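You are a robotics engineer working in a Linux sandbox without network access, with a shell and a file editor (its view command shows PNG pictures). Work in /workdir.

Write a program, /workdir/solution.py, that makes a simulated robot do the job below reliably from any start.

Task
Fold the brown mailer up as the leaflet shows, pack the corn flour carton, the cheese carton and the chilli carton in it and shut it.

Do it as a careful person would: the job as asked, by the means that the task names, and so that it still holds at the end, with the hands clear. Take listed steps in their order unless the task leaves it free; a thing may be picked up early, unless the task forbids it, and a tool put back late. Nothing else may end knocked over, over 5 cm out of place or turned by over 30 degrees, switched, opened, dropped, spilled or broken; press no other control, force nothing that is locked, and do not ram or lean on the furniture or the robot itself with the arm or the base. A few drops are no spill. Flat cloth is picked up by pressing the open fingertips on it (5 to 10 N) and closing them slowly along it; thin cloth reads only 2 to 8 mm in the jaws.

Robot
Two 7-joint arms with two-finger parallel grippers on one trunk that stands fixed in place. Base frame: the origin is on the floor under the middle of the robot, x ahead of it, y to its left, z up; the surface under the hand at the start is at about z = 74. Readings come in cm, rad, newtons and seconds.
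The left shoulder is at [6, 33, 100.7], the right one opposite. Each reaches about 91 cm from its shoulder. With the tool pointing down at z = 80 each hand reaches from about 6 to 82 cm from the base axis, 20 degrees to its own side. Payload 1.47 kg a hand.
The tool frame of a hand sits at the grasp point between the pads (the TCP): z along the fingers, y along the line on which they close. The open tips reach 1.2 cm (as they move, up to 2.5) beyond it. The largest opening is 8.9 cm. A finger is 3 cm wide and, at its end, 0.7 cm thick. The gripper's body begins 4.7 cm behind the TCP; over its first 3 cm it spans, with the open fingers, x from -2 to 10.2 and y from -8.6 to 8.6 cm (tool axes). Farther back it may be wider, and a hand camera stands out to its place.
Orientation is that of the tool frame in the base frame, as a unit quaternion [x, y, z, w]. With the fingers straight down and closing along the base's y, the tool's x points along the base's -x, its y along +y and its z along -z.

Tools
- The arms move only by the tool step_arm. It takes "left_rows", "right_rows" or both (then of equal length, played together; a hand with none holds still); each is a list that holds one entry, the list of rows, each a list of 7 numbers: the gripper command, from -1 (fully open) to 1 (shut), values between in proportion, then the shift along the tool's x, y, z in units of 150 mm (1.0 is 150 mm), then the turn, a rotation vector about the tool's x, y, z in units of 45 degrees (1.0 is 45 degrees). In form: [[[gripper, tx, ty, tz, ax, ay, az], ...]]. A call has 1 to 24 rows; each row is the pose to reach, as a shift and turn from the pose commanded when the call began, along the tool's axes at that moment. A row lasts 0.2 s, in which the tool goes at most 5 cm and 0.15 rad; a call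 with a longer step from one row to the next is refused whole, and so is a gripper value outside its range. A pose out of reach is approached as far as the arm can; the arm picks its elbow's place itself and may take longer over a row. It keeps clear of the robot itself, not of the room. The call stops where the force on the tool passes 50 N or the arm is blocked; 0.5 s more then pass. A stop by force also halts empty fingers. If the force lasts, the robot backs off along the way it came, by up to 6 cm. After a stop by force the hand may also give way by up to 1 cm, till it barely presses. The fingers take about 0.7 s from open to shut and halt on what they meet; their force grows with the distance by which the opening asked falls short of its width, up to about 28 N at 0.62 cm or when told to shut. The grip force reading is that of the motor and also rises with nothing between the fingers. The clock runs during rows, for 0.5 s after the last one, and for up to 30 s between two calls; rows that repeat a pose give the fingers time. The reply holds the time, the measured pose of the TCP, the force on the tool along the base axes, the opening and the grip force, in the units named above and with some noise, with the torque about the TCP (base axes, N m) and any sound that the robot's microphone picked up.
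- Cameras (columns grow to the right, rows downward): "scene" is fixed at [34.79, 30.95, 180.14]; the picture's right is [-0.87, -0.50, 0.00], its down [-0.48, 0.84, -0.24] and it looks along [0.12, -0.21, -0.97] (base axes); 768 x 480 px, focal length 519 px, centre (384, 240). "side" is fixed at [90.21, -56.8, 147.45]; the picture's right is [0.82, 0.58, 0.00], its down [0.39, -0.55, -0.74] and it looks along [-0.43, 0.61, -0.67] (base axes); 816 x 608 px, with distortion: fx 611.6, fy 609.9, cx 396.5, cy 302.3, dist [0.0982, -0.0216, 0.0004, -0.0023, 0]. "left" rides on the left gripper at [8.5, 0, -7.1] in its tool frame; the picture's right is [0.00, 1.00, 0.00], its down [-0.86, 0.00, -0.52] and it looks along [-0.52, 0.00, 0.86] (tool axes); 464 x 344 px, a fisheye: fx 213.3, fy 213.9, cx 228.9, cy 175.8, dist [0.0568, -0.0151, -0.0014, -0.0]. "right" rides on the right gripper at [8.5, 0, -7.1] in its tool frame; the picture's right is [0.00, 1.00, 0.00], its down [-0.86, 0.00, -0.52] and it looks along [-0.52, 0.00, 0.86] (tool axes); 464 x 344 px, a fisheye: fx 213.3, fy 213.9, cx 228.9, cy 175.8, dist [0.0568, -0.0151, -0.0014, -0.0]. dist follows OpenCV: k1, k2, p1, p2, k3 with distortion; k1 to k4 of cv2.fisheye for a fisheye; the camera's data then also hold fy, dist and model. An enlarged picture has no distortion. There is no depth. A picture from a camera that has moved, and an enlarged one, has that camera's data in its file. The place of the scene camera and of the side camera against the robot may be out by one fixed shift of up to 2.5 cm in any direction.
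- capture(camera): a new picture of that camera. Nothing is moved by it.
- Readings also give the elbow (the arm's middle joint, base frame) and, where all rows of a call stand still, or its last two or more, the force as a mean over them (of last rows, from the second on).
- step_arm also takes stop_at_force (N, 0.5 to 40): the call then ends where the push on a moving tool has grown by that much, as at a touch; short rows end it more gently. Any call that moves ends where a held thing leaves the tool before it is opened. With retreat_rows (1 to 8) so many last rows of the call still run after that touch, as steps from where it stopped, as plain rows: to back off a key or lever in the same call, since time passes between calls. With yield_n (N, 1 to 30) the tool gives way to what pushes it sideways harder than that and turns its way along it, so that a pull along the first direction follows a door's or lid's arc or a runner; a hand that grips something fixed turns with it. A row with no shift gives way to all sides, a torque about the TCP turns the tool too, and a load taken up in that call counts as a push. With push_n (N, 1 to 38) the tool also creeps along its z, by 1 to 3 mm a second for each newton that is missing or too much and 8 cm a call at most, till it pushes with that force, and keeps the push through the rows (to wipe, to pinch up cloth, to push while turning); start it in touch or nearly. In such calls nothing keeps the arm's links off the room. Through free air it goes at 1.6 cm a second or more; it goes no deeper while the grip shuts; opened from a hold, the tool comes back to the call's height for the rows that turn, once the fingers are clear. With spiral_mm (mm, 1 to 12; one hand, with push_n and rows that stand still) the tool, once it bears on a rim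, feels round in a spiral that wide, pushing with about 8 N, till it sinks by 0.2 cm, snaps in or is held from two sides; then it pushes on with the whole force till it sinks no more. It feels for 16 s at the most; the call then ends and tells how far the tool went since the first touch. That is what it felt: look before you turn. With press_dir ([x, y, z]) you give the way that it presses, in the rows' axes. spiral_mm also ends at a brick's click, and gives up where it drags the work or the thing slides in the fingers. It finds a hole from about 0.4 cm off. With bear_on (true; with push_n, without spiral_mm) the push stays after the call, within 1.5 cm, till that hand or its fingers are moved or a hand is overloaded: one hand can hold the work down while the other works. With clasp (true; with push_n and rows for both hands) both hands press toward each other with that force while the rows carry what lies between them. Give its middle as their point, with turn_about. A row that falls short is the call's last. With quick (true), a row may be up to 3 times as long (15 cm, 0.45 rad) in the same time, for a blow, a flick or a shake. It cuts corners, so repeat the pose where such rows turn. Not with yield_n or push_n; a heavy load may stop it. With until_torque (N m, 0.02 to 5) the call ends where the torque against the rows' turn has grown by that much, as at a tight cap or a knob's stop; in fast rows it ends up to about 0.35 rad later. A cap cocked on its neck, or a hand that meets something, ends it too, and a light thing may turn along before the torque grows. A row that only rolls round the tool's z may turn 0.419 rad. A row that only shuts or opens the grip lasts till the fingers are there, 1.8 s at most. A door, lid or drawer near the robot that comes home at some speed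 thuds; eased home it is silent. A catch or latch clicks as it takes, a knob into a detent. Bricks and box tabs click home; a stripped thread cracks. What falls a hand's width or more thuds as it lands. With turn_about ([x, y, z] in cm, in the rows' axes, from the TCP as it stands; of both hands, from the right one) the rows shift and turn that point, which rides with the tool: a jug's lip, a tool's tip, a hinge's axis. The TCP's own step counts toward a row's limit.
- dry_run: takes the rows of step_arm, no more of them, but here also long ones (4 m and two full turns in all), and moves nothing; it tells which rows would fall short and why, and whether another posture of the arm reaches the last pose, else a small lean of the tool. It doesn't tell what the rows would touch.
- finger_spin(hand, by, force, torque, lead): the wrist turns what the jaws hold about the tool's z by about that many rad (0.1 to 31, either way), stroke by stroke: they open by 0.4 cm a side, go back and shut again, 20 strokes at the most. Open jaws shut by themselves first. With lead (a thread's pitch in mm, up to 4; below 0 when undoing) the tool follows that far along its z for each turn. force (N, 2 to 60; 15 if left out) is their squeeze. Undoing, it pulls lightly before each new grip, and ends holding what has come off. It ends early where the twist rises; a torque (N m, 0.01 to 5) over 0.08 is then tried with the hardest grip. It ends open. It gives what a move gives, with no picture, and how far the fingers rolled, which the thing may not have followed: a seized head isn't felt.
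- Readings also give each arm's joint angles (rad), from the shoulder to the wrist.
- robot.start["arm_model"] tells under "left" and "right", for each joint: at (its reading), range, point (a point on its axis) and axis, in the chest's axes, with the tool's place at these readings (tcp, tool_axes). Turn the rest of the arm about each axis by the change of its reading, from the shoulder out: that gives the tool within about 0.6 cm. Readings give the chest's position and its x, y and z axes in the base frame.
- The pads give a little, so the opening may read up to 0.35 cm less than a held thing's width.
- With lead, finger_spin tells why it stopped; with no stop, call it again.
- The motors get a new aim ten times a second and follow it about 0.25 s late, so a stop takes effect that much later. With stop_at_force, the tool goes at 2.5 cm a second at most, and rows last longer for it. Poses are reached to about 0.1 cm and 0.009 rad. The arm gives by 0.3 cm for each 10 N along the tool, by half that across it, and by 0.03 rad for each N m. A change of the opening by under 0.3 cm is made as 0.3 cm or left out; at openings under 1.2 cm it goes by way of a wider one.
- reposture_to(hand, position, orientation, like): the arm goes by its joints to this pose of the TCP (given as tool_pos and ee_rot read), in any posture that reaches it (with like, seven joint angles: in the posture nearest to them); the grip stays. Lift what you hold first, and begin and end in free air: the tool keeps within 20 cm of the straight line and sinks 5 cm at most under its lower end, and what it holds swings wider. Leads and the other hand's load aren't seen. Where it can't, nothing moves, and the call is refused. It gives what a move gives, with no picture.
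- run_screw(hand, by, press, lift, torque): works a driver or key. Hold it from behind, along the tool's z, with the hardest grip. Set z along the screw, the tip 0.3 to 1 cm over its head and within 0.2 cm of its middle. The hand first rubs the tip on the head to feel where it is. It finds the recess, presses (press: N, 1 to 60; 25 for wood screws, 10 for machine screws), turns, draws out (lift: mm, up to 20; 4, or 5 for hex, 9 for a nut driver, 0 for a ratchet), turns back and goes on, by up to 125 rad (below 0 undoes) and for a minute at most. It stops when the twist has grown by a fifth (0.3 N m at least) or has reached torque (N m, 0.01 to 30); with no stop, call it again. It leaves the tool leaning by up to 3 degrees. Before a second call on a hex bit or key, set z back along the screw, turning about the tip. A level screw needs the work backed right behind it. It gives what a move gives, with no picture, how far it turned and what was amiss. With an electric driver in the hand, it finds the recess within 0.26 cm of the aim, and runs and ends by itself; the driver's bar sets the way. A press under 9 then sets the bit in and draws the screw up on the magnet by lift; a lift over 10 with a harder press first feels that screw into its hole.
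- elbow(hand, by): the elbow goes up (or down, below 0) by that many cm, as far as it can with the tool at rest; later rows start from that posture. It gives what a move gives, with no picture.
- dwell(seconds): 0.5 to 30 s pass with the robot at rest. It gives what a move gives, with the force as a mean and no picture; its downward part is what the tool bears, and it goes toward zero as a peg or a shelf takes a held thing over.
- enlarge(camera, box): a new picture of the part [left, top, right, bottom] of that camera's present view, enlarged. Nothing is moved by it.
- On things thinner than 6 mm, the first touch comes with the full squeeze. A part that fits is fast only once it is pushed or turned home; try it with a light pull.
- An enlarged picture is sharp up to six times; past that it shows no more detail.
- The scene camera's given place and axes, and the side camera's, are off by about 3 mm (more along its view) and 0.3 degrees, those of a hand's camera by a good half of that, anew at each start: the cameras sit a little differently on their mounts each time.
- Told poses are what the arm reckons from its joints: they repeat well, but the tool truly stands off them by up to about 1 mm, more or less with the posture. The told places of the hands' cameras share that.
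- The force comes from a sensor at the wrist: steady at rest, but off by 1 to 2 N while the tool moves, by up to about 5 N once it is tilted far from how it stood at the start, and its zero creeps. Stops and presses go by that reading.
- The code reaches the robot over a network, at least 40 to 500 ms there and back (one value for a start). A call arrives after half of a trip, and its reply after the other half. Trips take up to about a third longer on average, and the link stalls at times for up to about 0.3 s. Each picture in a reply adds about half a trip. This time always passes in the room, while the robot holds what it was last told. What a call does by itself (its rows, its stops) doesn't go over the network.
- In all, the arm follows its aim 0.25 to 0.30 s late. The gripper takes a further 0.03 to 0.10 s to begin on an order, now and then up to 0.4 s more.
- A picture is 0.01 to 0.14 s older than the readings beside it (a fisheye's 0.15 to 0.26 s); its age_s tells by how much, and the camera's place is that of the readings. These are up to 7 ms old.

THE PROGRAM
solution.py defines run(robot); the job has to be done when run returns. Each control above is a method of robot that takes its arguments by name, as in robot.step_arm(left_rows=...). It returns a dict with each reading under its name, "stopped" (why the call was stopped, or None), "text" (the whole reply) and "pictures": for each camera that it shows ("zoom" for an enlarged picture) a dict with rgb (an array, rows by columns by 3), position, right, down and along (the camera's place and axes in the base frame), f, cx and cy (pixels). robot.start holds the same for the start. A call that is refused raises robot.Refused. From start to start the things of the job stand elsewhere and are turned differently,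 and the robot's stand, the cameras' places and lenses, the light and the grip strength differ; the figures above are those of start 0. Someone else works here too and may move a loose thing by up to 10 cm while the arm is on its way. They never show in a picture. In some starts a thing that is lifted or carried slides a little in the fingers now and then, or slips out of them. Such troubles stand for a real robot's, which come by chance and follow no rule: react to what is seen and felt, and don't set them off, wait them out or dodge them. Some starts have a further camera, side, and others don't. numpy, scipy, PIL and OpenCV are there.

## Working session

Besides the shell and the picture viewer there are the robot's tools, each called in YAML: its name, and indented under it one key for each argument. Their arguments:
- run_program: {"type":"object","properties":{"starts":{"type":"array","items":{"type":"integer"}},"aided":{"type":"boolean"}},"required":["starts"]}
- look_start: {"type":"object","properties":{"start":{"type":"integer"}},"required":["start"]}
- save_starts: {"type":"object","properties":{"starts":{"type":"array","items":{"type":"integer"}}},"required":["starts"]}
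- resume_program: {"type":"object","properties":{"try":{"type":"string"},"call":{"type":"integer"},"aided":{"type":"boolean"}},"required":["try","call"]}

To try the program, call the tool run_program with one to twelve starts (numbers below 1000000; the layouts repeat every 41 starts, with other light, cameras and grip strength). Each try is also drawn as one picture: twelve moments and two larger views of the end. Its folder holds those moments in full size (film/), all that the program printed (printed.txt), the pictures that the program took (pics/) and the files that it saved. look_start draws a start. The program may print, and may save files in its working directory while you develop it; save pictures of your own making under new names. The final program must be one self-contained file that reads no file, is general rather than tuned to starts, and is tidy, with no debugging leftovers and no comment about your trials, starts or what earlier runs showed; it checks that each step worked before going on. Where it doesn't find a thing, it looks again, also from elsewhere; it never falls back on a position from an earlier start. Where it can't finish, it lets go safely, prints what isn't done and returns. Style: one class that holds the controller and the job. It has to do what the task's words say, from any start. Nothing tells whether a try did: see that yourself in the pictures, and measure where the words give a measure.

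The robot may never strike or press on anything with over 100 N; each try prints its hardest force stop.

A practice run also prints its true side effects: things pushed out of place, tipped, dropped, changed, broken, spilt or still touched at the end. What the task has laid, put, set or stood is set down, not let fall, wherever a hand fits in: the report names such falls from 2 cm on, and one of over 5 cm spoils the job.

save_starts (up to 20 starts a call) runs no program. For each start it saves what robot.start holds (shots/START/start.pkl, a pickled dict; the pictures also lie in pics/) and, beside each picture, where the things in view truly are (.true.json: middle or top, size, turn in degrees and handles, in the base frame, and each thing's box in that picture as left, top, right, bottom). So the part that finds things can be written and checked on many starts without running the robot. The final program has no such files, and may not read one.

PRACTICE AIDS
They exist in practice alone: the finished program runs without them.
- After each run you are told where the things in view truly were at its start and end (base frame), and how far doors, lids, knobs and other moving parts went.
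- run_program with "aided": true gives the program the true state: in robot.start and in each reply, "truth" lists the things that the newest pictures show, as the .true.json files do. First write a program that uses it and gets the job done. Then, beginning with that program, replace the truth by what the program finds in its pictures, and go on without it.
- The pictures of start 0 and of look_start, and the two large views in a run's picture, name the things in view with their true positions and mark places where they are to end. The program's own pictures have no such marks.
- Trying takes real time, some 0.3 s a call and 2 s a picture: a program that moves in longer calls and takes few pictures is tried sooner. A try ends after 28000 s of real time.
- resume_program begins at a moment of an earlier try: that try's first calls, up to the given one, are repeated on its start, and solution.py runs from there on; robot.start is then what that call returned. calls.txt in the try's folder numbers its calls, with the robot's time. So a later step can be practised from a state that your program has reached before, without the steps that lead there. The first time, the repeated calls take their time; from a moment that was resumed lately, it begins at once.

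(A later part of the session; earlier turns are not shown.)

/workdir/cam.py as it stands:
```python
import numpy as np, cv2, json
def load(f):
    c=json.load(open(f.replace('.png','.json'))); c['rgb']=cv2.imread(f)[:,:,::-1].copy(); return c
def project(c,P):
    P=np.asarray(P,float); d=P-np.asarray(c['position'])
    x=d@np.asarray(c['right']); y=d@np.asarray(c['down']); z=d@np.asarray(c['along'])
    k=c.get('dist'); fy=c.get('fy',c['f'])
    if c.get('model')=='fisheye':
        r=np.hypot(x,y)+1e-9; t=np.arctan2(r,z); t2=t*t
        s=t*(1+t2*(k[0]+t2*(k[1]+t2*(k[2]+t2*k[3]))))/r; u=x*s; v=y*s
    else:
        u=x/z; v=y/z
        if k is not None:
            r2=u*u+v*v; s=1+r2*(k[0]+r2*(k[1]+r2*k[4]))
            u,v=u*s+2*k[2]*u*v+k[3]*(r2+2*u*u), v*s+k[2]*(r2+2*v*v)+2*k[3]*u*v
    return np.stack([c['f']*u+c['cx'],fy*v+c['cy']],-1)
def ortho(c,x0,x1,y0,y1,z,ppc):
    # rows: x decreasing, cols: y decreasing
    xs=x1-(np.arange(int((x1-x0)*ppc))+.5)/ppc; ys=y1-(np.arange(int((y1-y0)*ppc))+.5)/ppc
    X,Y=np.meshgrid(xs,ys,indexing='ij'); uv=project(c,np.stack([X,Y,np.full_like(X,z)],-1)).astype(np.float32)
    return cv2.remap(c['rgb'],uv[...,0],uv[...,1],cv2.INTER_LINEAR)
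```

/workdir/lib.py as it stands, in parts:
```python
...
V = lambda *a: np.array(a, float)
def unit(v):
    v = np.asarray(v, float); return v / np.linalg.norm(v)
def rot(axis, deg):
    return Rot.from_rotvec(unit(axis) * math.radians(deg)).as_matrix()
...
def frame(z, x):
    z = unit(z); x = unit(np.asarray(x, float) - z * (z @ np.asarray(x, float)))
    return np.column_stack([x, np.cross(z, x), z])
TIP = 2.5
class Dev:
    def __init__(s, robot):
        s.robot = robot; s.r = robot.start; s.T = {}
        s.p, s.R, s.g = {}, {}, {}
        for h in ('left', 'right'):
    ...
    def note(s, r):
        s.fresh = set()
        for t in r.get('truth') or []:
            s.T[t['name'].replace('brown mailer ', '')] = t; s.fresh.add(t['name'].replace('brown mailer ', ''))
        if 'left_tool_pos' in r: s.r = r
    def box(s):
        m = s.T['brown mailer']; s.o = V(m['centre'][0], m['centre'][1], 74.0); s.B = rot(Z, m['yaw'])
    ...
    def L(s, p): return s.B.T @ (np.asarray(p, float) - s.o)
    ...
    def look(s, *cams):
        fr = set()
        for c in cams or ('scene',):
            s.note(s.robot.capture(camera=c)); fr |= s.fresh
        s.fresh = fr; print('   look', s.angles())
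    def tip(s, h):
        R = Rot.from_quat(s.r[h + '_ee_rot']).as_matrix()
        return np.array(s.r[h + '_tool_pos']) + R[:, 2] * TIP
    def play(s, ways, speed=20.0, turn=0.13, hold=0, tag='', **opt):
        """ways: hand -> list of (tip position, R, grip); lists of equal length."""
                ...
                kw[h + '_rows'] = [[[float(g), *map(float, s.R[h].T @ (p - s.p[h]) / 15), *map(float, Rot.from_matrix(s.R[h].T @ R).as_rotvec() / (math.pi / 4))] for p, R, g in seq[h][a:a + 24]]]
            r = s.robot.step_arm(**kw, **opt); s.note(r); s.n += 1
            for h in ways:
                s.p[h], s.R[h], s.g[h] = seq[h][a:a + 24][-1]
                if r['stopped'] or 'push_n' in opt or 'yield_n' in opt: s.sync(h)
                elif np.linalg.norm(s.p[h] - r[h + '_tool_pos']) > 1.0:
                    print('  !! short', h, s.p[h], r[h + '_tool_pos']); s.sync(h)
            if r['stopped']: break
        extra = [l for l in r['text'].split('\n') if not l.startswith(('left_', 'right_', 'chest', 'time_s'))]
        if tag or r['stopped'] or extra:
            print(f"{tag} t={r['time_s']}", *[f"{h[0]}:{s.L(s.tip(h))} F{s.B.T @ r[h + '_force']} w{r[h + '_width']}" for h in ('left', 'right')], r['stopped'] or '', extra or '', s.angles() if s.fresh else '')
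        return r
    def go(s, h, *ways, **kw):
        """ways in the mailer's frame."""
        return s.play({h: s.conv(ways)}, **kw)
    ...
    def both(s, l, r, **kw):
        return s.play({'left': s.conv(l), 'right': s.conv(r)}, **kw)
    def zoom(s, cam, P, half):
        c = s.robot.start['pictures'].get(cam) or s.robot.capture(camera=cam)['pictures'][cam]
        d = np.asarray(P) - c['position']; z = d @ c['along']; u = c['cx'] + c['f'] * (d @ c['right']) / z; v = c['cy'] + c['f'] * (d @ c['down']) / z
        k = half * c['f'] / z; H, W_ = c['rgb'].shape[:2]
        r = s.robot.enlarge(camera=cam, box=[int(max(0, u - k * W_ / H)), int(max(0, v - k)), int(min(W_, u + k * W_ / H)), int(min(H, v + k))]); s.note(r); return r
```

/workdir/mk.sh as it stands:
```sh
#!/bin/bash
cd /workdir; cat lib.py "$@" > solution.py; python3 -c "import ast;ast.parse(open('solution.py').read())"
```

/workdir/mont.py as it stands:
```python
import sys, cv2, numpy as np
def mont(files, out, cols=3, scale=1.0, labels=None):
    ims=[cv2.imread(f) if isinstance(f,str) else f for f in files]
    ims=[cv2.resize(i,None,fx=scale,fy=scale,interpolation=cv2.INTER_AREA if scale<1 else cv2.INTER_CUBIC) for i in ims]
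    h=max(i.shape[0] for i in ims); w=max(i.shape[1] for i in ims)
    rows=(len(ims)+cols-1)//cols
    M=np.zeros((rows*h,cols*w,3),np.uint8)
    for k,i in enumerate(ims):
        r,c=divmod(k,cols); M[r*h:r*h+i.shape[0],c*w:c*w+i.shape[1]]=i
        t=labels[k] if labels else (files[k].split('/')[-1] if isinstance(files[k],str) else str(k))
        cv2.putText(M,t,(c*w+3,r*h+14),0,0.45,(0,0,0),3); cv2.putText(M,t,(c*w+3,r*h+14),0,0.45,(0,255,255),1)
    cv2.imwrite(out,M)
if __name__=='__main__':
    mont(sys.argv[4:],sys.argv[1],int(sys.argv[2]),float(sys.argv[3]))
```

View /workdir/v/a.png

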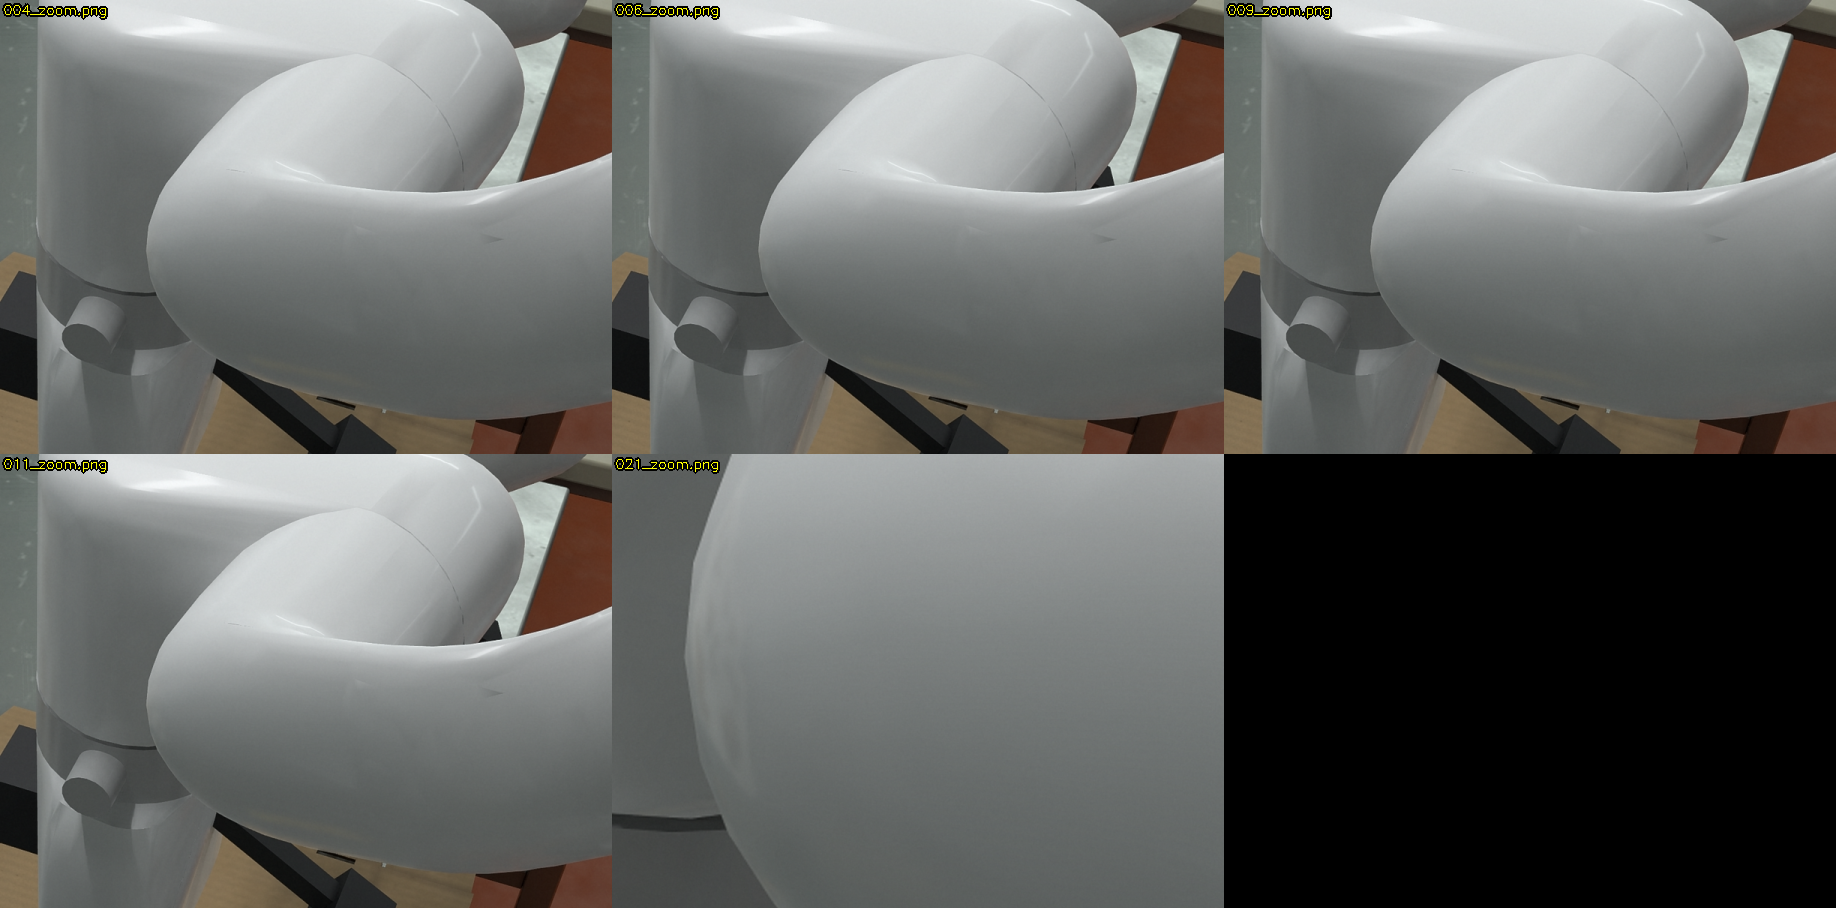

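```bash
cd /workdir; python3 - <<'E'
import json
from mont import mont
for i in range(20):
    print(i,[ (n,json.load(open(f'shots/{i}/pics/000_{n}.json'))['position'], json.load(open(f'shots/{i}/pics/000_{n}.json'))['f']) for n in ('scene','side','left')])
mont([f'shots/{i}/pics/000_side.png' for i in range(20)],'v/a.png',5,0.42,[str(i) for i in range(20)])
E
python3 - <<'E'
import re
s=open('/workdir/lib.py').read()
s=s.replace("TIP = 2.5\n","TIP = 2.5\n_LOG = open('log.txt', 'w', buffering=1)\n_print = print\ndef print(*a): _print(*a, file=_LOG)\n")
s=s.replace("if not l.startswith(('left_', 'right_', 'chest', 'time_s'))]","if not l.startswith(('left_', 'right_', 'chest', 'time_s', 'left joints', 'right joints', 'stopped'))]")
s=s.replace("r['stopped'] or '', extra","(r['stopped'] or '')[:75], extra")
s=s.replace('''print(f"{tag} t={r['time_s']}"''','''print(f"#{s.n} {tag} t={r['time_s']}"''')
s=s.replace("s.note(s.robot.capture(camera=c));","s.note(s.robot.capture(camera=c)); s.n += 1;").replace("; s.note(r); return r","; s.note(r); s.n += 1; return r")
open('/workdir/lib.py','w').write(s)
E
```

```text
0 [('scene', [34.79, 30.95, 180.14], 519.0), ('side', [90.21, -56.8, 147.45], 611.6), ('left', [50.28, 30.39, 107.59], 213.3)]
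1 [('scene', [6.55, -5.08, 214.04], 659.4), ('side', [5.49, -45.99, 162.64], 603.3), ('left', [35.91, 12.92, 111.61], 213.3)]
2 [('scene', [33.71, -2.83, 180.84], 567.0), ('side', [26.64, 66.93, 153.21], 636.1), ('left', [35.39, 14.63, 112.96], 213.3)]
3 [('scene', [37.64, -32.19, 175.21], 432.2), ('side', [28.44, -80.22, 136.7], 738.9), ('left', [30.39, 4.04, 112.0], 213.3)]
4 [('scene', [45.96, -25.04, 178.39], 409.8), ('side', [-7.37, -99.16, 207.79], 809.2), ('left', [33.56, 19.21, 115.28], 213.3)]
5 [('scene', [17.39, -19.95, 214.62], 659.4), ('side', [37.51, 67.41, 161.08], 536.9), ('left', [36.17, 11.89, 106.77], 213.3)]
6 [('scene', [43.52, -1.63, 179.32], 531.6), ('side', [88.05, -39.27, 158.96], 572.2), ('left', [33.84, 24.97, 110.56], 213.3)]
7 [('scene', [30.66, 2.43, 179.06], 483.3), ('side', [10.49, 71.22, 137.3], 596.7), ('left', [31.36, 23.48, 113.64], 213.3)]
8 [('scene', [6.89, 9.8, 211.21], 659.4), ('side', [13.98, -94.17, 152.13], 809.2), ('left', [49.41, 32.28, 106.01], 213.3)]
9 [('scene', [26.4, -23.89, 180.72], 570.7), ('side', [-26.72, -79.05, 225.33], 809.2), ('left', [37.0, 8.23, 111.97], 213.3)]
10 [('scene', [32.6, -37.65, 181.69], 432.3), ('side', [38.43, -83.19, 143.34], 686.5), ('left', [35.92, 12.65, 108.33], 213.3)]
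11 [('scene', [30.54, -12.61, 180.31], 355.3), ('side', [94.86, 26.06, 166.58], 546.0), ('left', [34.12, 17.92, 108.13], 213.3)]
12 [('scene', [28.54, -25.08, 209.92], 659.4), ('side', [11.2, -131.59, 180.56], 809.2), ('left', [30.01, 7.03, 113.1], 213.3)]
13 [('scene', [22.53, 16.05, 211.54], 659.4), ('side', [33.37, 65.82, 157.28], 570.7), ('left', [32.28, 21.83, 115.41], 213.3)]
14 [('scene', [44.23, -2.62, 179.37], 582.7), ('side', [21.89, 70.49, 147.04], 621.4), ('left', [33.52, 27.92, 111.93], 213.3)]
15 [('scene', [-1.33, 0.92, 208.85], 659.4), ('side', [29.08, -67.06, 149.09], 741.4), ('left', [31.25, 23.64, 113.47], 213.3)]
16 [('scene', [24.3, -22.79, 177.84], 544.6), ('side', [18.8, -72.59, 136.91], 764.6), ('left', [28.83, 11.62, 114.73], 213.3)]
17 [('scene', [56.71, 1.62, 177.14], 455.5), ('side', [15.15, 65.58, 139.11], 770.3), ('left', [35.65, 13.66, 107.88], 213.3)]
18 [('scene', [48.8, -10.02, 178.92], 442.9), ('side', [36.74, 53.54, 151.28], 610.9), ('left', [30.32, 4.82, 115.17], 213.3)]
19 [('scene', [16.5, -1.19, 169.44], 528.8), ('side', [9.86, 60.0, 137.77], 732.3), ('left', [36.72, 9.8, 107.56], 213.3)]
```

View /workdir/v/a.png

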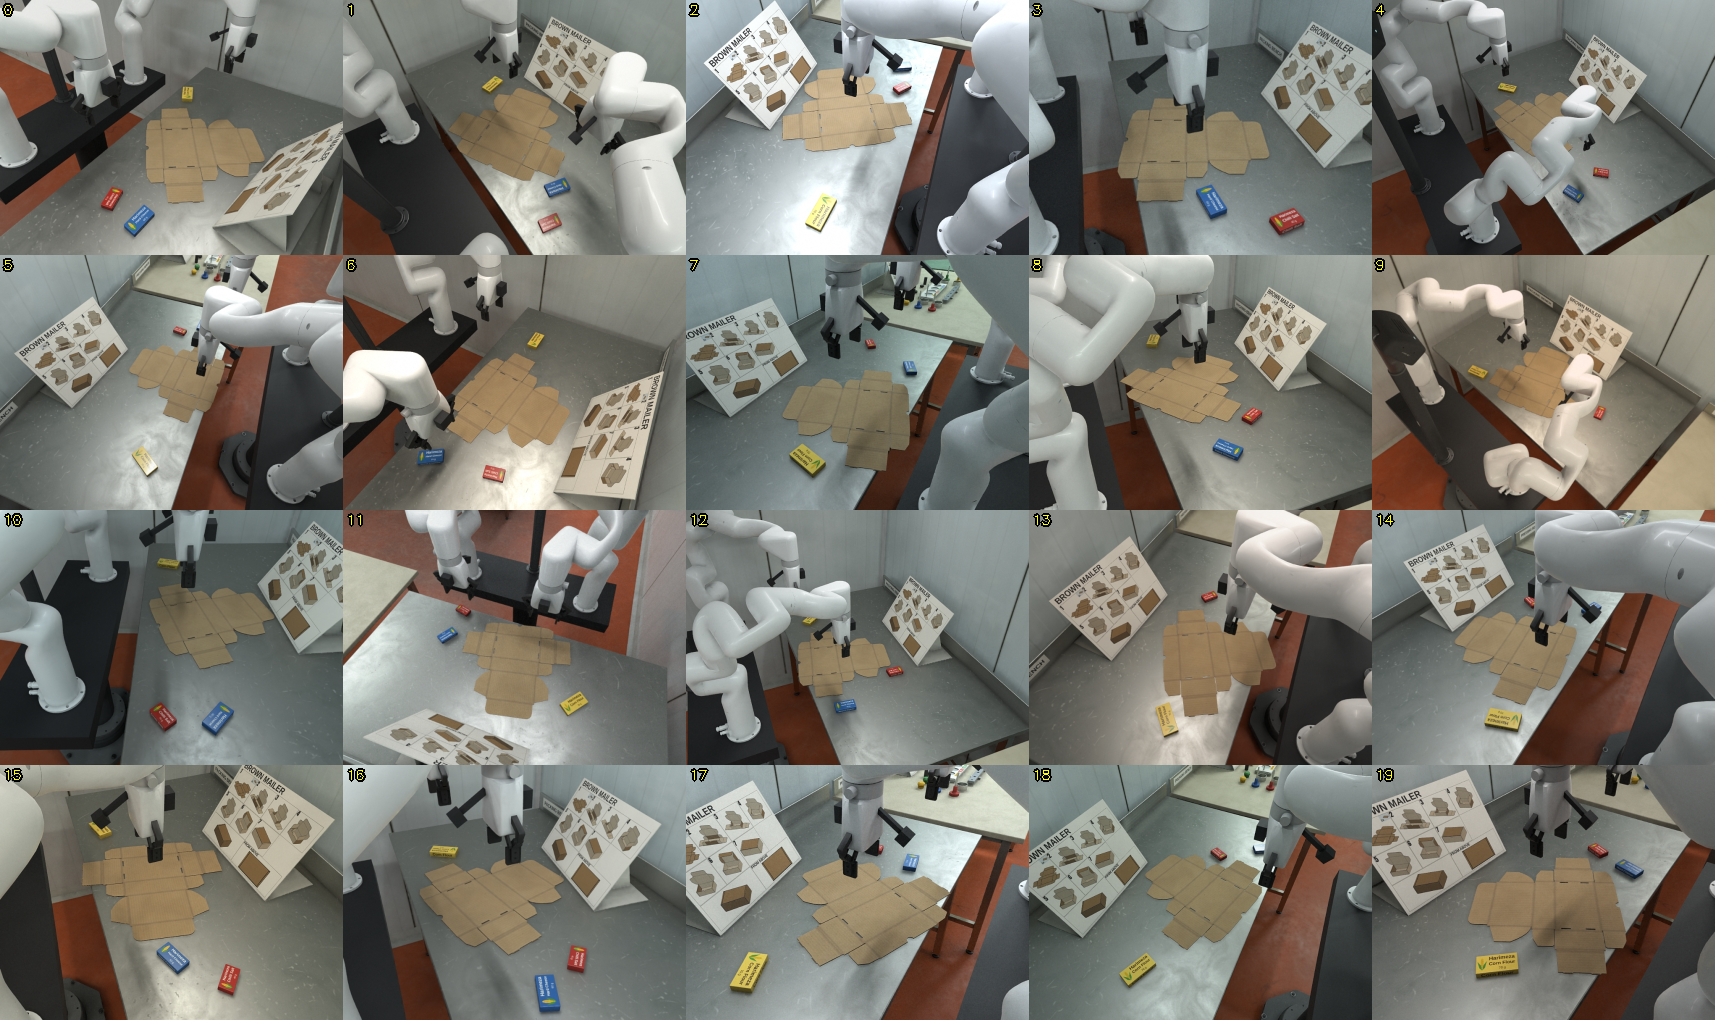

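```bash
cd /workdir; cat > e1.py <<'E'
def run(robot):
    s = Dev(robot); s.box()
    c = robot.start['pictures']['side']
    P = V(55, -12, 92)
    a = unit(P + Z*8 - c['position'])
    zt = unit(-Z + a * a[2])
    out = []
    for xd, gs in ((a, (-1, 0, 1)), (np.cross(a, zt) * -np.sign(np.cross(a, zt)[0]), (1, -1))):
        for g in gs:
            s.play({'right': [(P, frame(zt, xd), g)]}, hold=4, tag='pose')
            r = s.zoom('side', P - zt * 12, 17); out.append((r['pictures']['zoom'], s.r['right_tool_pos'], s.r['right_ee_rot']))
            if g == 1:
                r = s.zoom('side', P - zt * 4, 7); out.append((r['pictures']['zoom'], s.r['right_tool_pos'], s.r['right_ee_rot']))
    pickle.dump(out, open('por.pkl', 'wb'))
E
./mk.sh e1.py
```

```text
(no output)
```

run_program:
  starts: [0]
  aided: true

```text
start 0: the program ran to its end; ended at 14 s after 12 calls; force stops 0; side effects: none; picture: runs/004_start0/film.png
truly, at the start (base frame, cm): brown mailer middle [52.5, 4.4, 74.1], turned -52.0 degrees; corn flour carton middle [36.8, 36.1, 75.0], turned 119.0 degrees; brown mailer inside top [52.9, 4.6, 74.3], turned -52.0 degrees; cheese carton middle [59.7, -28.3, 74.9], turned 85.0 degrees; chilli carton middle [47.9, -27.6, 74.9], turned -75.0 degrees; brown mailer left lid wing middle [60.1, 25.8, 74.1], turned to 0.0 degrees (shut 90.0, open 0.0); brown mailer left back ear middle [51.7, 20.7, 74.1], turned to 0.0 degrees (shut 90.0, open 0.0); brown mailer lid middle [67.6, 16.2, 74.1], turned to -0.0 degrees (shut 90.0, open 0.0); brown mailer right front ear middle [53.4, -12.0, 74.1], turned to -0.0 degrees (shut 90.0, open 0.0); brown mailer tuck flap middle [74.7, 21.9, 74.1], turned to -0.0 degrees (shut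 90.0, open 0.0); brown mailer back wall middle [60.1, 10.3, 74.1], turned to -0.0 degrees (shut 90.0, open 0.0); brown mailer front wall middle [45.0, -1.6, 74.1], turned to 0.0 degrees (shut 90.0, open 0.0); brown mailer left wall top middle [41.6, 18.2, 74.1], turned to 0.0 degrees (shut 90.0, open 0.0); brown mailer left outer wall middle [43.8, 15.4, 74.1], turned to 0.0 degrees (shut 90.0, open 0.0); brown mailer left inner wall middle [39.4, 21.0, 74.1], turned to 0.0 degrees (shut 90.0, open 0.0); brown mailer right outer wall middle [61.3, -6.7, 74.1], turned to 0.0 degrees (shut 90.0, open 0.0)
truly, at the end (base frame, cm): brown mailer middle [52.5, 4.4, 74.1], turned -52.0 degrees; corn flour carton middle [36.8, 36.1, 75.0], turned 119.0 degrees; brown mailer inside top [52.9, 4.6, 74.3], turned -52.0 degrees; cheese carton middle [59.7, -28.3, 74.9], turned 85.0 degrees; chilli carton middle [47.9, -27.6, 74.9], turned -75.0 degrees; brown mailer right front ear middle [53.4, -12.0, 74.1], turned to -0.0 degrees (shut 90.0, open 0.0); brown mailer right outer wall middle [61.3, -6.7, 74.1], turned to 0.0 degrees (shut 90.0, open 0.0); brown mailer right wall top middle [63.5, -9.5, 74.1], turned to 0.0 degrees (shut 90.0, open 0.0); brown mailer right inner wall middle [65.7, -12.3, 74.1], turned to 0.0 degrees (shut 90.0, open 0.0); brown mailer front wall middle [45.0, -1.6, 74.1], turned to 0.0 degrees (shut 90.0, open 0.0); brown mailer right back ear middle [68.3, -0.2, 74.1], turned to 0.0 degrees (shut 90.0, open 0.0); brown mailer left lid wing middle [60.1, 25.8, 74.1], turned to 0.0 degrees (shut 90.0, open 0.0); brown mailer left back ear middle [51.7, 20.7, 74.1], turned to 0.0 degrees (shut 90.0, open 0.0); brown mailer back wall middle [60.1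, 10.3, 74.1], turned to -0.0 degrees (shut 90.0, open 0.0); brown mailer lid middle [67.6, 16.2, 74.1], turned to -0.0 degrees (shut 90.0, open 0.0); brown mailer tuck flap middle [74.7, 21.9, 74.1], turned to -0.0 degrees (shut 90.0, open 0.0)
truly, parts that move: brown mailer left lid wing turns from 90 (shut) to 0 (open) degrees: 0 at the start, 0 to 0 on the way, 0 at the end; brown mailer left back ear turns from 90 (shut) to 0 (open) degrees: 0 at the start, 0 to 0 on the way, 0 at the end; brown mailer lid turns from 90 (shut) to 0 (open) degrees: -0 at the start, -0 to -0 on the way, -0 at the end; brown mailer right front ear turns from 90 (shut) to 0 (open) degrees: -0 at the start, -0 to -0 on the way, -0 at the end; brown mailer tuck flap turns from 90 (shut) to 0 (open) degrees: -0 at the start, -0 to -0 on the way, -0 at the end; brown mailer back wall turns from 90 (shut) to 0 (open) degrees: -0 at the start, -0 to -0 on the way, -0 at the end; brown mailer front wall turns from 90 (shut) to 0 (open) degrees: 0 at the start, 0 to 0 on the way, 0 at the end; brown mailer left wall top turns from 90 (shut) to 0 (open) degrees: 0 at the start, 0 to 0 on the way, 0 at the end
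```

```bash
cd /workdir; ls runs/004_start0; cat runs/004_start0/log.txt; python3 - <<'E'
import pickle,numpy as np,cv2
from cam import *
from mont import mont
from scipy.spatial.transform import Rotation as Rot
o=pickle.load(open('runs/004_start0/por.pkl','rb'))
ims=[]
for k,(c,p,q) in enumerate(o):
    R=Rot.from_quat(q).as_matrix(); p=np.array(p)
    ax=R[:,1] if k<4 else R[:,0]
    near=k in(3,5)
    ppc=36 if near else 16; W,H=440,520
    z0=4.0
    u=(np.arange(W)-W/2)/ppc; z=z0-(H-np.arange(H))/ppc
    U,Zz=np.meshgrid(u,z); P=p+U[...,None]*ax+Zz[...,None]*R[:,2]
    uv=project(c,P).astype(np.float32); im=cv2.remap(c['rgb'],uv[...,0],uv[...,1],cv2.INTER_CUBIC)[:,:,::-1]
    im=(255*(im/255.)**0.55).astype(np.uint8).copy()
    st=1 if near else 2
    for a in range(-14,15,st):
        x=int(W/2+a*ppc); cv2.line(im,(x,H-8),(x,H),(0,0,255),1); cv2.putText(im,str(a),(x-6,H-10),0,0.35,(0,0,255))
        for b in range(-30,5,st): cv2.circle(im,(x,int(H-(z0-b)*ppc)),1,(0,255,0),-1)
    for b in range(-30,5,st): cv2.putText(im,str(b),(2,int(H-(z0-b)*ppc)+4),0,0.35,(0,0,255))
    ims.append(im)
mont(ims,'v/a.png',4,1.0)
E
```

```text
calls.txt
film
film.png
log.txt
pics
por.pkl
printed.txt
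solution.py
#1 pose t=3.2 l:[-16.57  20.98  23.9 ] F[0.06 0.08 0.  ] w8.89 r:[14.5  -8.15 17.99] F[0.06 0.08 0.  ] w8.89   M[52.5, 4.4, 74.1] y-52.0 t0 
#3 pose t=5.4 l:[-16.57  20.98  23.9 ] F[0.  0.  0.1] w8.89 r:[14.5  -8.14 17.99] F[0.06 0.08 0.  ] w4.47   M[52.5, 4.4, 74.1] y-52.0 t0 
#5 pose t=7.5 l:[-16.57  20.98  23.9 ] F[0.14 0.02 0.2 ] w8.89 r:[14.5  -8.14 17.99] F[ 0.22 -0.04  0.  ] w0.0   M[52.5, 4.4, 74.1] y-52.0 t0 
#8 pose t=11.8 l:[-16.58  20.98  23.9 ] F[-0.1  0.2  0.1] w8.89 r:[14.51 -8.16 18.01] F[0.06 0.08 0.1 ] w0.0   M[52.5, 4.4, 74.1] y-52.0 t0 
#11 pose t=14.3 l:[-16.57  20.98  23.9 ] F[-0.02  0.14  0.1 ] w8.89 r:[14.51 -8.16 18.01] F[ 0.06  0.08 -0.1 ] w8.89   M[52.5, 4.4, 74.1] y-52.0 t0 
```

View /workdir/v/a.png

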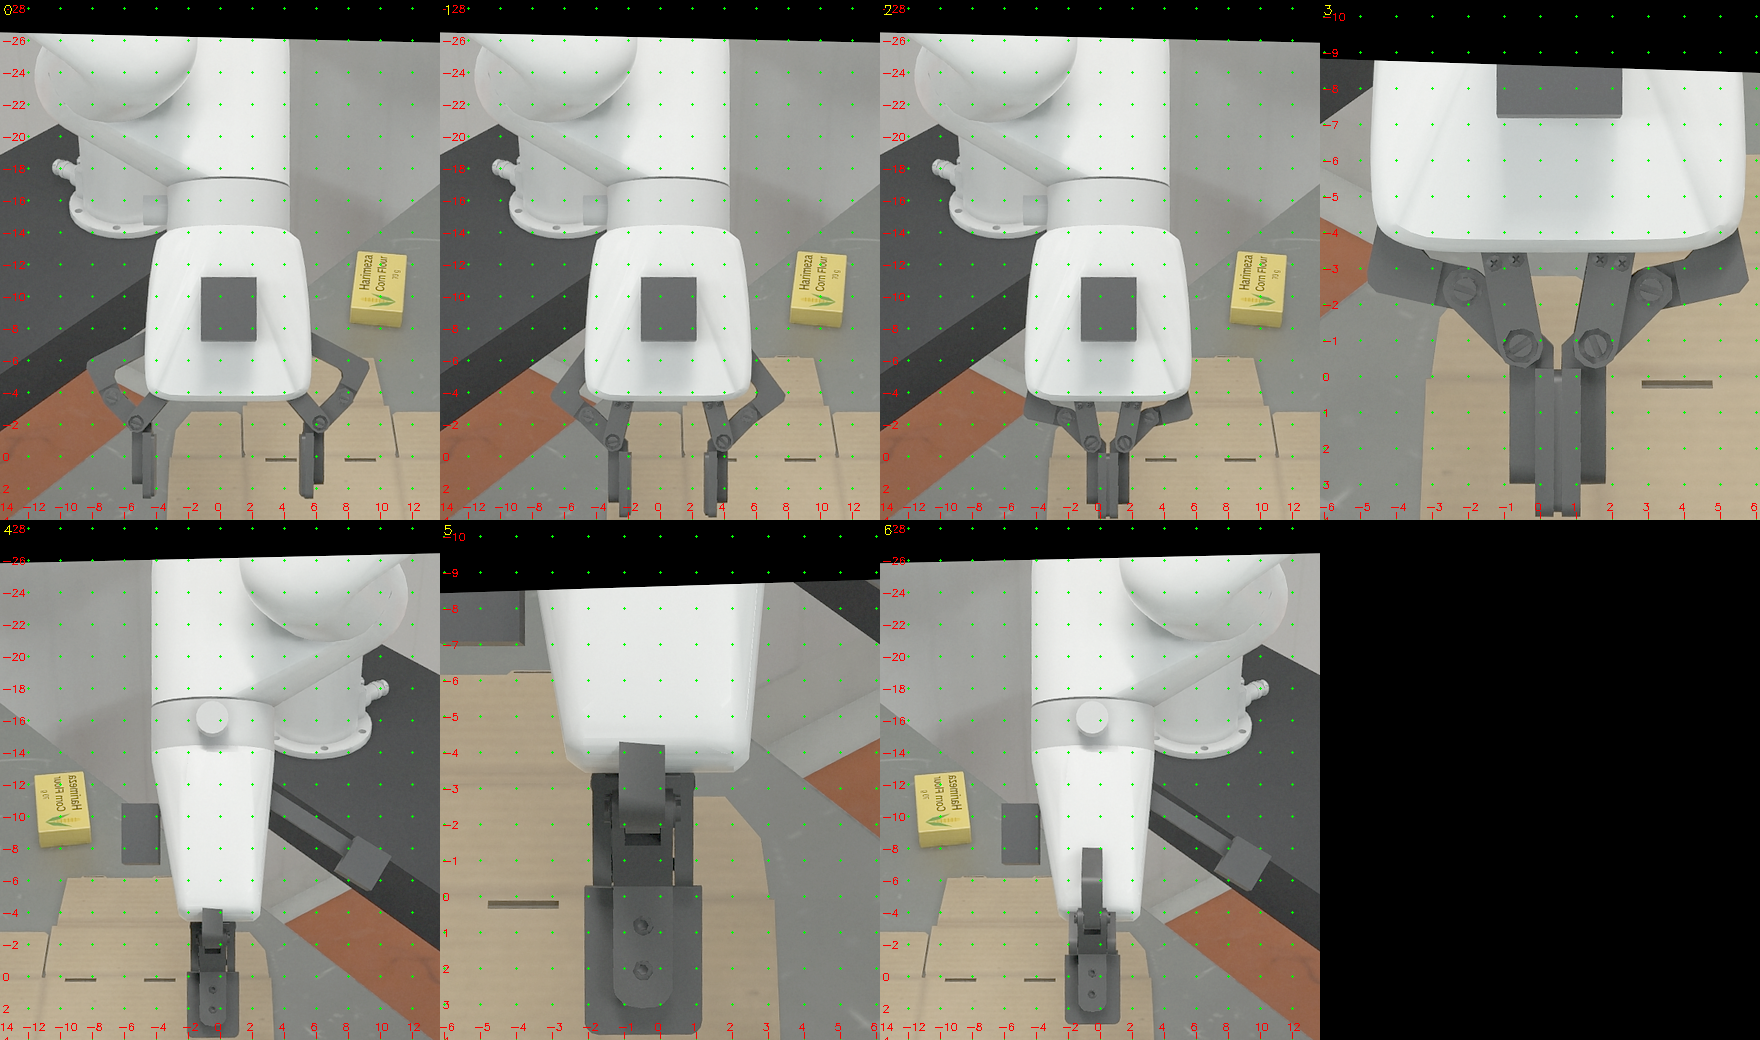

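```bash
cd /workdir
cat > e2.py <<'E'
def run(robot):
    s = Dev(robot); s.box()
    D = frame(-Z, -Y)
    DL = rot(Y, -20) @ D
    s.both([((-8, 1, 12), DL, 1)], [((5, -15, 10), D, 1)], tag='a')
    s.go('left', ((-8, 1, 1),))
    s.go('left', ((-8, 1, -1),), speed=1.5, stop_at_force=3, tag='touch')
    p = s.L(s.tip('left')); s.go('left', (p - Z * .35,), hold=2, tag='press')
    s.go('right', ((5, -15.5, 0.1),), hold=2, tag='low')
    s.go('right', ((5, -13, 0.1),), speed=1.0, stop_at_force=2, tag='edge')
    p = s.L(s.tip('right'))
    s.go('right', (p + Y * .1,), hold=2, tag='in')
    Lr = 6.45
    def arc(a): return p + Y * .12 + V(0, Lr * (1 - math.cos(math.radians(a))), Lr * math.sin(math.radians(a)))
    s.go('right', *[(arc(a),) for a in (3, 6, 10)], hold=2, tag='10'); s.look('side')
    s.go('right', *[(arc(a),) for a in (15, 20, 25, 30)], hold=2, tag='30'); s.look('side')
    q = arc(30)
    s.go('right', (V(5, -11.5, 3),), hold=2, speed=5, tag='b'); s.look('side')
    s.go('right', (V(5, -8.15, 4),), hold=2, speed=5, tag='90'); s.look('side')
    s.go('right', (V(5, -14, 4),), hold=2, speed=5, tag='rel'); s.look('side')
    robot.dwell(seconds=20); s.look('side')
    s.go('right', (V(5, -8.15, 4.5),), (V(5, -5.5, 4.5),), hold=2, speed=5, tag='120'); s.look('side')
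    s.go('right', (V(5, -12, 4),), hold=2, speed=5, tag='rel'); s.look('side')
    s.go('right', (V(5, -8.15, 4.5),), (V(5, -5.5, 4.5),), (V(5, -3.5, 3),), hold=2, speed=5, tag='150'); s.look('side')
    s.go('right', (V(5, -7, 5),), (V(5, -12, 5),), hold=2, speed=5, tag='rel'); s.look('side')
    s.go('right', (V(5, -8.15, 4.5),), (V(5, -5.5, 4.5),), (V(5, -3.5, 3),), (V(5, -3, 1.3),), hold=2, speed=5, tag='170'); s.look('side')
    s.go('right', (V(5, -4, 4),), (V(5, -7, 5),), (V(5, -12, 5),), hold=2, speed=5, tag='rel'); s.look('side')
    robot.dwell(seconds=30); s.look('side')
E
./mk.sh e2.py
```

```text
(no output)
```

run_program:
  starts: [6]
  aided: true

```text
start 6: the program ran to its end; ended at 91 s after 33 calls; force stops 0; side effects: tb box is still touched; picture: runs/005_start6/film.png
truly, at the start (base frame, cm): brown mailer middle [51.4, 10.6, 74.1], turned -93.0 degrees; corn flour carton middle [52.4, 47.3, 75.0], turned 92.0 degrees; brown mailer inside top [51.8, 10.6, 74.3], turned -93.0 degrees; cheese carton middle [47.2, -25.0, 74.9], turned 36.0 degrees; chilli carton middle [69.6, -19.0, 74.9], turned -163.0 degrees; brown mailer right inner wall middle [50.3, -10.6, 74.1], turned to 0.0 degrees (shut 90.0, open 0.0); brown mailer right wall top middle [50.5, -7.1, 74.1], turned to 0.0 degrees (shut 90.0, open 0.0); brown mailer left front ear middle [42.6, 24.4, 74.1], turned to -0.0 degrees (shut 90.0, open 0.0); brown mailer right outer wall middle [50.7, -3.5, 74.1], turned to 0.0 degrees (shut 90.0, open 0.0); brown mailer right back ear middle [60.2, -3.3, 74.1], turned to 0.0 degrees (shut 90.0, open 0.0); brown mailer left outer wall middle [52.2, 24.7, 74.1], turned to 0.0 degrees (shut 90.0, open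 0.0); brown mailer left wall top middle [52.4, 28.2, 74.1], turned to 0.0 degrees (shut 90.0, open 0.0); brown mailer left inner wall middle [52.6, 31.8, 74.1], turned to 0.0 degrees (shut 90.0, open 0.0); brown mailer front wall middle [41.8, 11.1, 74.1], turned to 0.0 degrees (shut 90.0, open 0.0); brown mailer right front ear middle [41.2, -2.3, 74.1], turned to -0.0 degrees (shut 90.0, open 0.0); brown mailer right lid wing middle [70.0, -2.6, 74.1], turned to 0.0 degrees (shut 90.0, open 0.0)
truly, at the end (base frame, cm): brown mailer middle [51.7, 10.5, 74.1], turned -93.0 degrees; corn flour carton middle [52.4, 47.3, 75.0], turned 92.0 degrees; brown mailer inside top [52.1, 10.5, 74.3], turned -93.0 degrees; cheese carton middle [47.2, -25.0, 74.9], turned 36.0 degrees; chilli carton middle [69.6, -19.0, 74.9], turned -163.0 degrees; brown mailer left outer wall middle [52.3, 24.6, 74.1], turned to -0.0 degrees (shut 90.0, open 0.0); brown mailer front wall middle [42.1, 11.0, 74.1], turned to -0.0 degrees (shut 90.0, open 0.0); brown mailer left wall top middle [52.5, 28.2, 74.1], turned to -0.0 degrees (shut 90.0, open 0.0); brown mailer left back ear middle [61.8, 23.4, 74.2], turned to 0.0 degrees (shut 90.0, open 0.0); brown mailer right front ear middle [41.5, -2.4, 74.1], turned to -0.0 degrees (shut 90.0, open 0.0); brown mailer left front ear middle [42.8, 24.3, 74.2], turned to 0.0 degrees (shut 90.0, open 0.0); brown mailer left inner wall middle [52.7, 31.7, 74.1], turned to 0.0 degrees (shut 90.0, open 0.0); brown mailer back wall middle [61.3, 10.1, 74.1], turned to -0.0 degrees (shut 90.0, open 0.0); brown mailer right outer wall middle [51.0, -3.6, 74.1], turned to -0.0 degrees (shut 90.0, open 0.0); brown mailer left lid wing middle [71.5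, 21.7, 74.2], turned to 0.0 degrees (shut 90.0, open 0.0); brown mailer right wall top middle [50.9, -7.1, 74.1], turned to 0.0 degrees (shut 90.0, open 0.0)
truly, parts that move: brown mailer right inner wall turns from 90 (shut) to 0 (open) degrees: 0 at the start, 0 to 0 on the way, -0 at the end; brown mailer right wall top turns from 90 (shut) to 0 (open) degrees: 0 at the start, 0 to 0 on the way, 0 at the end; brown mailer left front ear turns from 90 (shut) to 0 (open) degrees: -0 at the start, -0 to -0 on the way, 0 at the end; brown mailer right outer wall turns from 90 (shut) to 0 (open) degrees: 0 at the start, 0 to 0 on the way, -0 at the end; brown mailer right back ear turns from 90 (shut) to 0 (open) degrees: 0 at the start, 0 to 0 on the way, 0 at the end; brown mailer left outer wall turns from 90 (shut) to 0 (open) degrees: 0 at the start, 0 to 0 on the way, -0 at the end; brown mailer left wall top turns from 90 (shut) to 0 (open) degrees: 0 at the start, 0 to 0 on the way, -0 at the end; brown mailer left inner wall turns from 90 (shut) to 0 (open) degrees: 0 at the start, 0 to 0 on the way, 0 at the end
```

```bash
cd /workdir; d=$(ls -d runs/* | tail -1); cat $d/log.txt; python3 mont.py v/a.png 4 0.5 $d/pics/*side.png
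```

```text
#1 a t=2.8 l:[-7.95  1.   11.95] F[-0.3   0.08 -0.2 ] w0.0 r:[  5.05 -15.04   9.97] F[ 0.09  0.2  -0.2 ] w0.0   M[51.4, 10.6, 74.1] y-93.0 t0 
#3 touch t=5.3 l:[-7.94  1.03  0.38] F[-0.52  0.27  0.2 ] w0.0 r:[  5.   -14.96   9.96] F[-0.2  -0.01 -0.2 ] w0.0 stopped in row 4 (left hand): the force on the tool changed by as much as w  M[51.5, 10.5, 74.1] y-93.0 t0 
#4 press t=6.5 l:[-7.97  1.05  0.29] F[-1.68 -2.39  6.9 ] w0.0 r:[  5.   -14.97   9.97] F[-0.11  0.09 -0.3 ] w0.0   M[51.5, 10.5, 74.1] y-93.0 t0 
#5 low t=8.1 l:[-7.96  1.06  0.29] F[-1.39 -2.18  6.6 ] w0.0 r:[  5.   -15.51   0.03] F[-0.61  0.27 -0.1 ] w0.0   M[51.5, 10.5, 74.1] y-93.0 t0 
#6 edge t=10.5 l:[-7.96  1.11  0.37] F[-0.89 -0.15  1.3 ] w0.0 r:[  5.04 -14.19   0.04] F[ 0.11 -0.09 -0.6 ] w0.0 stopped in row 9 (right hand): the force on the tool changed by as much as   M[51.7, 10.5, 74.1] y-93.0 t0 
#7 in t=11.7 l:[-7.96  1.11  0.37] F[-1.    0.05  1.2 ] w0.0 r:[  4.98 -14.15   0.04] F[ 0.08  0.3  -0.7 ] w0.0   M[51.7, 10.5, 74.1] y-93.0 t0 
#8 10 t=13.2 l:[-7.96  1.11  0.37] F[-1.1   0.04  1.2 ] w0.0 r:[  5.02 -13.99   1.16] F[-0.12  0.39 -0.5 ] w0.0   M[51.7, 10.5, 74.1] y-93.0 t0 
   look M[51.7, 10.5, 74.1] y-93.0 t0 
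#10 30 t=15.2 l:[-7.96  1.11  0.37] F[-0.81  0.16  1.1 ] w0.0 r:[  5.   -13.23   3.33] F[-0.29 -0.22 -0.5 ] w0.0   M[51.7, 10.5, 74.1] y-93.0 t0 
   look M[51.7, 10.5, 74.1] y-93.0 t0 
#12 b t=16.7 l:[-7.96  1.11  0.37] F[-0.8   0.06  1.2 ] w0.0 r:[  4.96 -11.52   3.04] F[-0.3   0.08 -0.7 ] w0.0   M[51.7, 10.5, 74.1] y-93.0 t0 
   look M[51.7, 10.5, 74.1] y-93.0 t0 
#14 90 t=18.6 l:[-7.95  1.11  0.37] F[-0.6   0.07  1.2 ] w0.0 r:[ 4.98 -8.17  4.  ] F[-0.4   0.08 -0.3 ] w0.0   M[51.7, 10.5, 74.1] y-93.0 t0 
   look M[51.7, 10.5, 74.1] y-93.0 t0 
#16 rel t=20.9 l:[-7.95  1.11  0.37] F[-0.6  -0.03  1.4 ] w0.0 r:[  4.97 -14.02   4.04] F[-0.31  0.18 -0.1 ] w0.0   M[51.7, 10.5, 74.1] y-93.0 t0 
   look M[51.7, 10.5, 74.1] y-93.0 t0 
   look M[51.7, 10.5, 74.1] y-93.0 t0 
#19 120 t=44.5 l:[-7.95  1.11  0.36] F[-0.6   0.07  1.2 ] w0.0 r:[ 4.98 -5.5   4.52] F[-0.12  0.29 -0.2 ] w0.0   M[51.7, 10.5, 74.1] y-93.0 t0 
   look M[51.7, 10.5, 74.1] y-93.0 t0 
#21 rel t=47.0 l:[-7.95  1.11  0.37] F[-0.5   0.07  1.2 ] w0.0 r:[  4.92 -12.     3.98] F[ 0.19  0.11 -0.3 ] w0.0   M[51.7, 10.5, 74.1] y-93.0 t0 
   look M[51.7, 10.5, 74.1] y-93.0 t0 
#23 150 t=50.1 l:[-7.95  1.11  0.36] F[-0.5   0.07  1.3 ] w0.0 r:[ 4.93 -3.55  3.05] F[ 0.29  0.12 -0.4 ] w0.0   M[51.7, 10.5, 74.1] y-93.0 t0 
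   look M[51.7, 10.5, 74.1] y-93.0 t0 
#25 rel t=53.3 l:[-7.95  1.11  0.37] F[-0.5  -0.03  1.2 ] w0.0 r:[  4.92 -12.02   5.02] F[ 0.09  0.2  -0.9 ] w0.0   M[51.7, 10.5, 74.1] y-93.0 t0 
   look M[51.7, 10.5, 74.1] y-93.0 t0 
#27 170 t=56.8 l:[-7.95  1.11  0.36] F[-0.51  0.17  1.4 ] w0.0 r:[ 4.94 -3.05  1.32] F[-0.01  0.2  -0.6 ] w0.0   M[51.7, 10.5, 74.1] y-93.0 t0 
   look M[51.7, 10.5, 74.1] y-93.0 t0 
#29 rel t=60.3 l:[-7.95  1.11  0.36] F[-0.5  -0.03  1.3 ] w0.0 r:[  4.97 -12.01   4.98] F[-0.43  0.48 -0.7 ] w0.0   M[51.7, 10.5, 74.1] y-93.0 t0 
   look M[51.7, 10.5, 74.1] y-93.0 t0 
   look M[51.7, 10.5, 74.1] y-93.0 t0 
```

```bash
cd /workdir; cat > e2.py <<'E'
def run(robot):
    s = Dev(robot); s.box()
    D = frame(-Z, -Y)
    DL = rot(Y, -20) @ D
    s.both([((-8, 1, 12), DL, 1)], [((5, -15, 10), D, 1)], tag='a')
    s.go('left', ((-8, 1, 1),))
    s.go('left', ((-8, 1, -1),), speed=1.5, stop_at_force=3, tag='touch')
    p = s.L(s.tip('left')); s.go('left', (p - Z * .7,), hold=2, tag='press')
    s.go('right', ((5, -15.5, 0.13),), hold=2, tag='low')
    y = -14.6
    while y < -14:
        s.go('right', ((5, y, 0.13),), hold=2, tag='in'); y += .06
        if (s.B.T @ s.r['right_force'])[1] < -4: break
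    p = V(5, y - .06, .13)
    Lr = 6.45
    def arc(a): return p + V(0, Lr * (1 - math.cos(math.radians(a))), Lr * math.sin(math.radians(a)))
    for a in (1, 2, 4, 7, 10): s.go('right', (arc(a),), hold=2, tag=str(a))
    s.look('side')
    s.go('right', *[(arc(a),) for a in (15, 20, 25, 30)], hold=2, tag='30'); s.look('side')
    s.go('right', (V(5, -11.5, 3),), hold=2, speed=5, tag='b'); s.look('side')
    s.go('right', (V(5, -8.15, 4),), hold=2, speed=5, tag='90'); s.look('side')
    s.go('right', (V(5, -14, 4),), hold=2, speed=5, tag='rel'); s.look('side')
    robot.dwell(seconds=20); s.look('side')
    s.go('right', (V(5, -8.15, 4.5),), (V(5, -5.5, 4.5),), hold=2, speed=5, tag='120'); s.look('side')
    s.go('right', (V(5, -12, 4),), hold=2, speed=5, tag='rel'); s.look('side')
    s.go('right', (V(5, -8.15, 4.5),), (V(5, -5.5, 4.5),), (V(5, -3.5, 3),), hold=2, speed=5, tag='150'); s.look('side')
    s.go('right', (V(5, -7, 5),), (V(5, -12, 5),), hold=2, speed=5, tag='rel'); s.look('side')
    s.go('right', (V(5, -8.15, 4.5),), (V(5, -5.5, 4.5),), (V(5, -3.5, 3),), (V(5, -3, 1.3),), hold=2, speed=5, tag='170'); s.look('side')
    s.go('right', (V(5, -4, 4),), (V(5, -7, 5),), (V(5, -12, 5),), hold=2, speed=5, tag='rel'); s.look('side')
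    robot.dwell(seconds=30); s.look('side')
E
sed -i 's/\*\[f"{h\[0\]}:{s.L(s.tip(h))} F{s.B.T @ r\[h + ._force.\]} w{r\[h + ._width.\]}" for h in (.left., .right.)\]/*[f"{h[0]}:{s.L(s.tip(h))} F{(s.B.T @ r[h + "_force"]).round(1)}" + (f" w{r[h + "_width"]}" if r[h + "_width"] > .05 else "") for h in ("left", "right")]/' lib.py
sed -i 's/s.angles() if s.fresh else ..)$/"")/' lib.py; python3 --version; ./mk.sh e2.py; grep -n 'print(f"#' lib.py
```

```text
Python 3.13.15
80:            print(f"#{s.n} {tag} t={r['time_s']}", *[f"{h[0]}:{s.L(s.tip(h))} F{(s.B.T @ r[h + "_force"]).round(1)}" + (f" w{r[h + "_width"]}" if r[h + "_width"] > .05 else "") for h in ("left", "right")], (r['stopped'] or '')[:75], extra or '', "")
```

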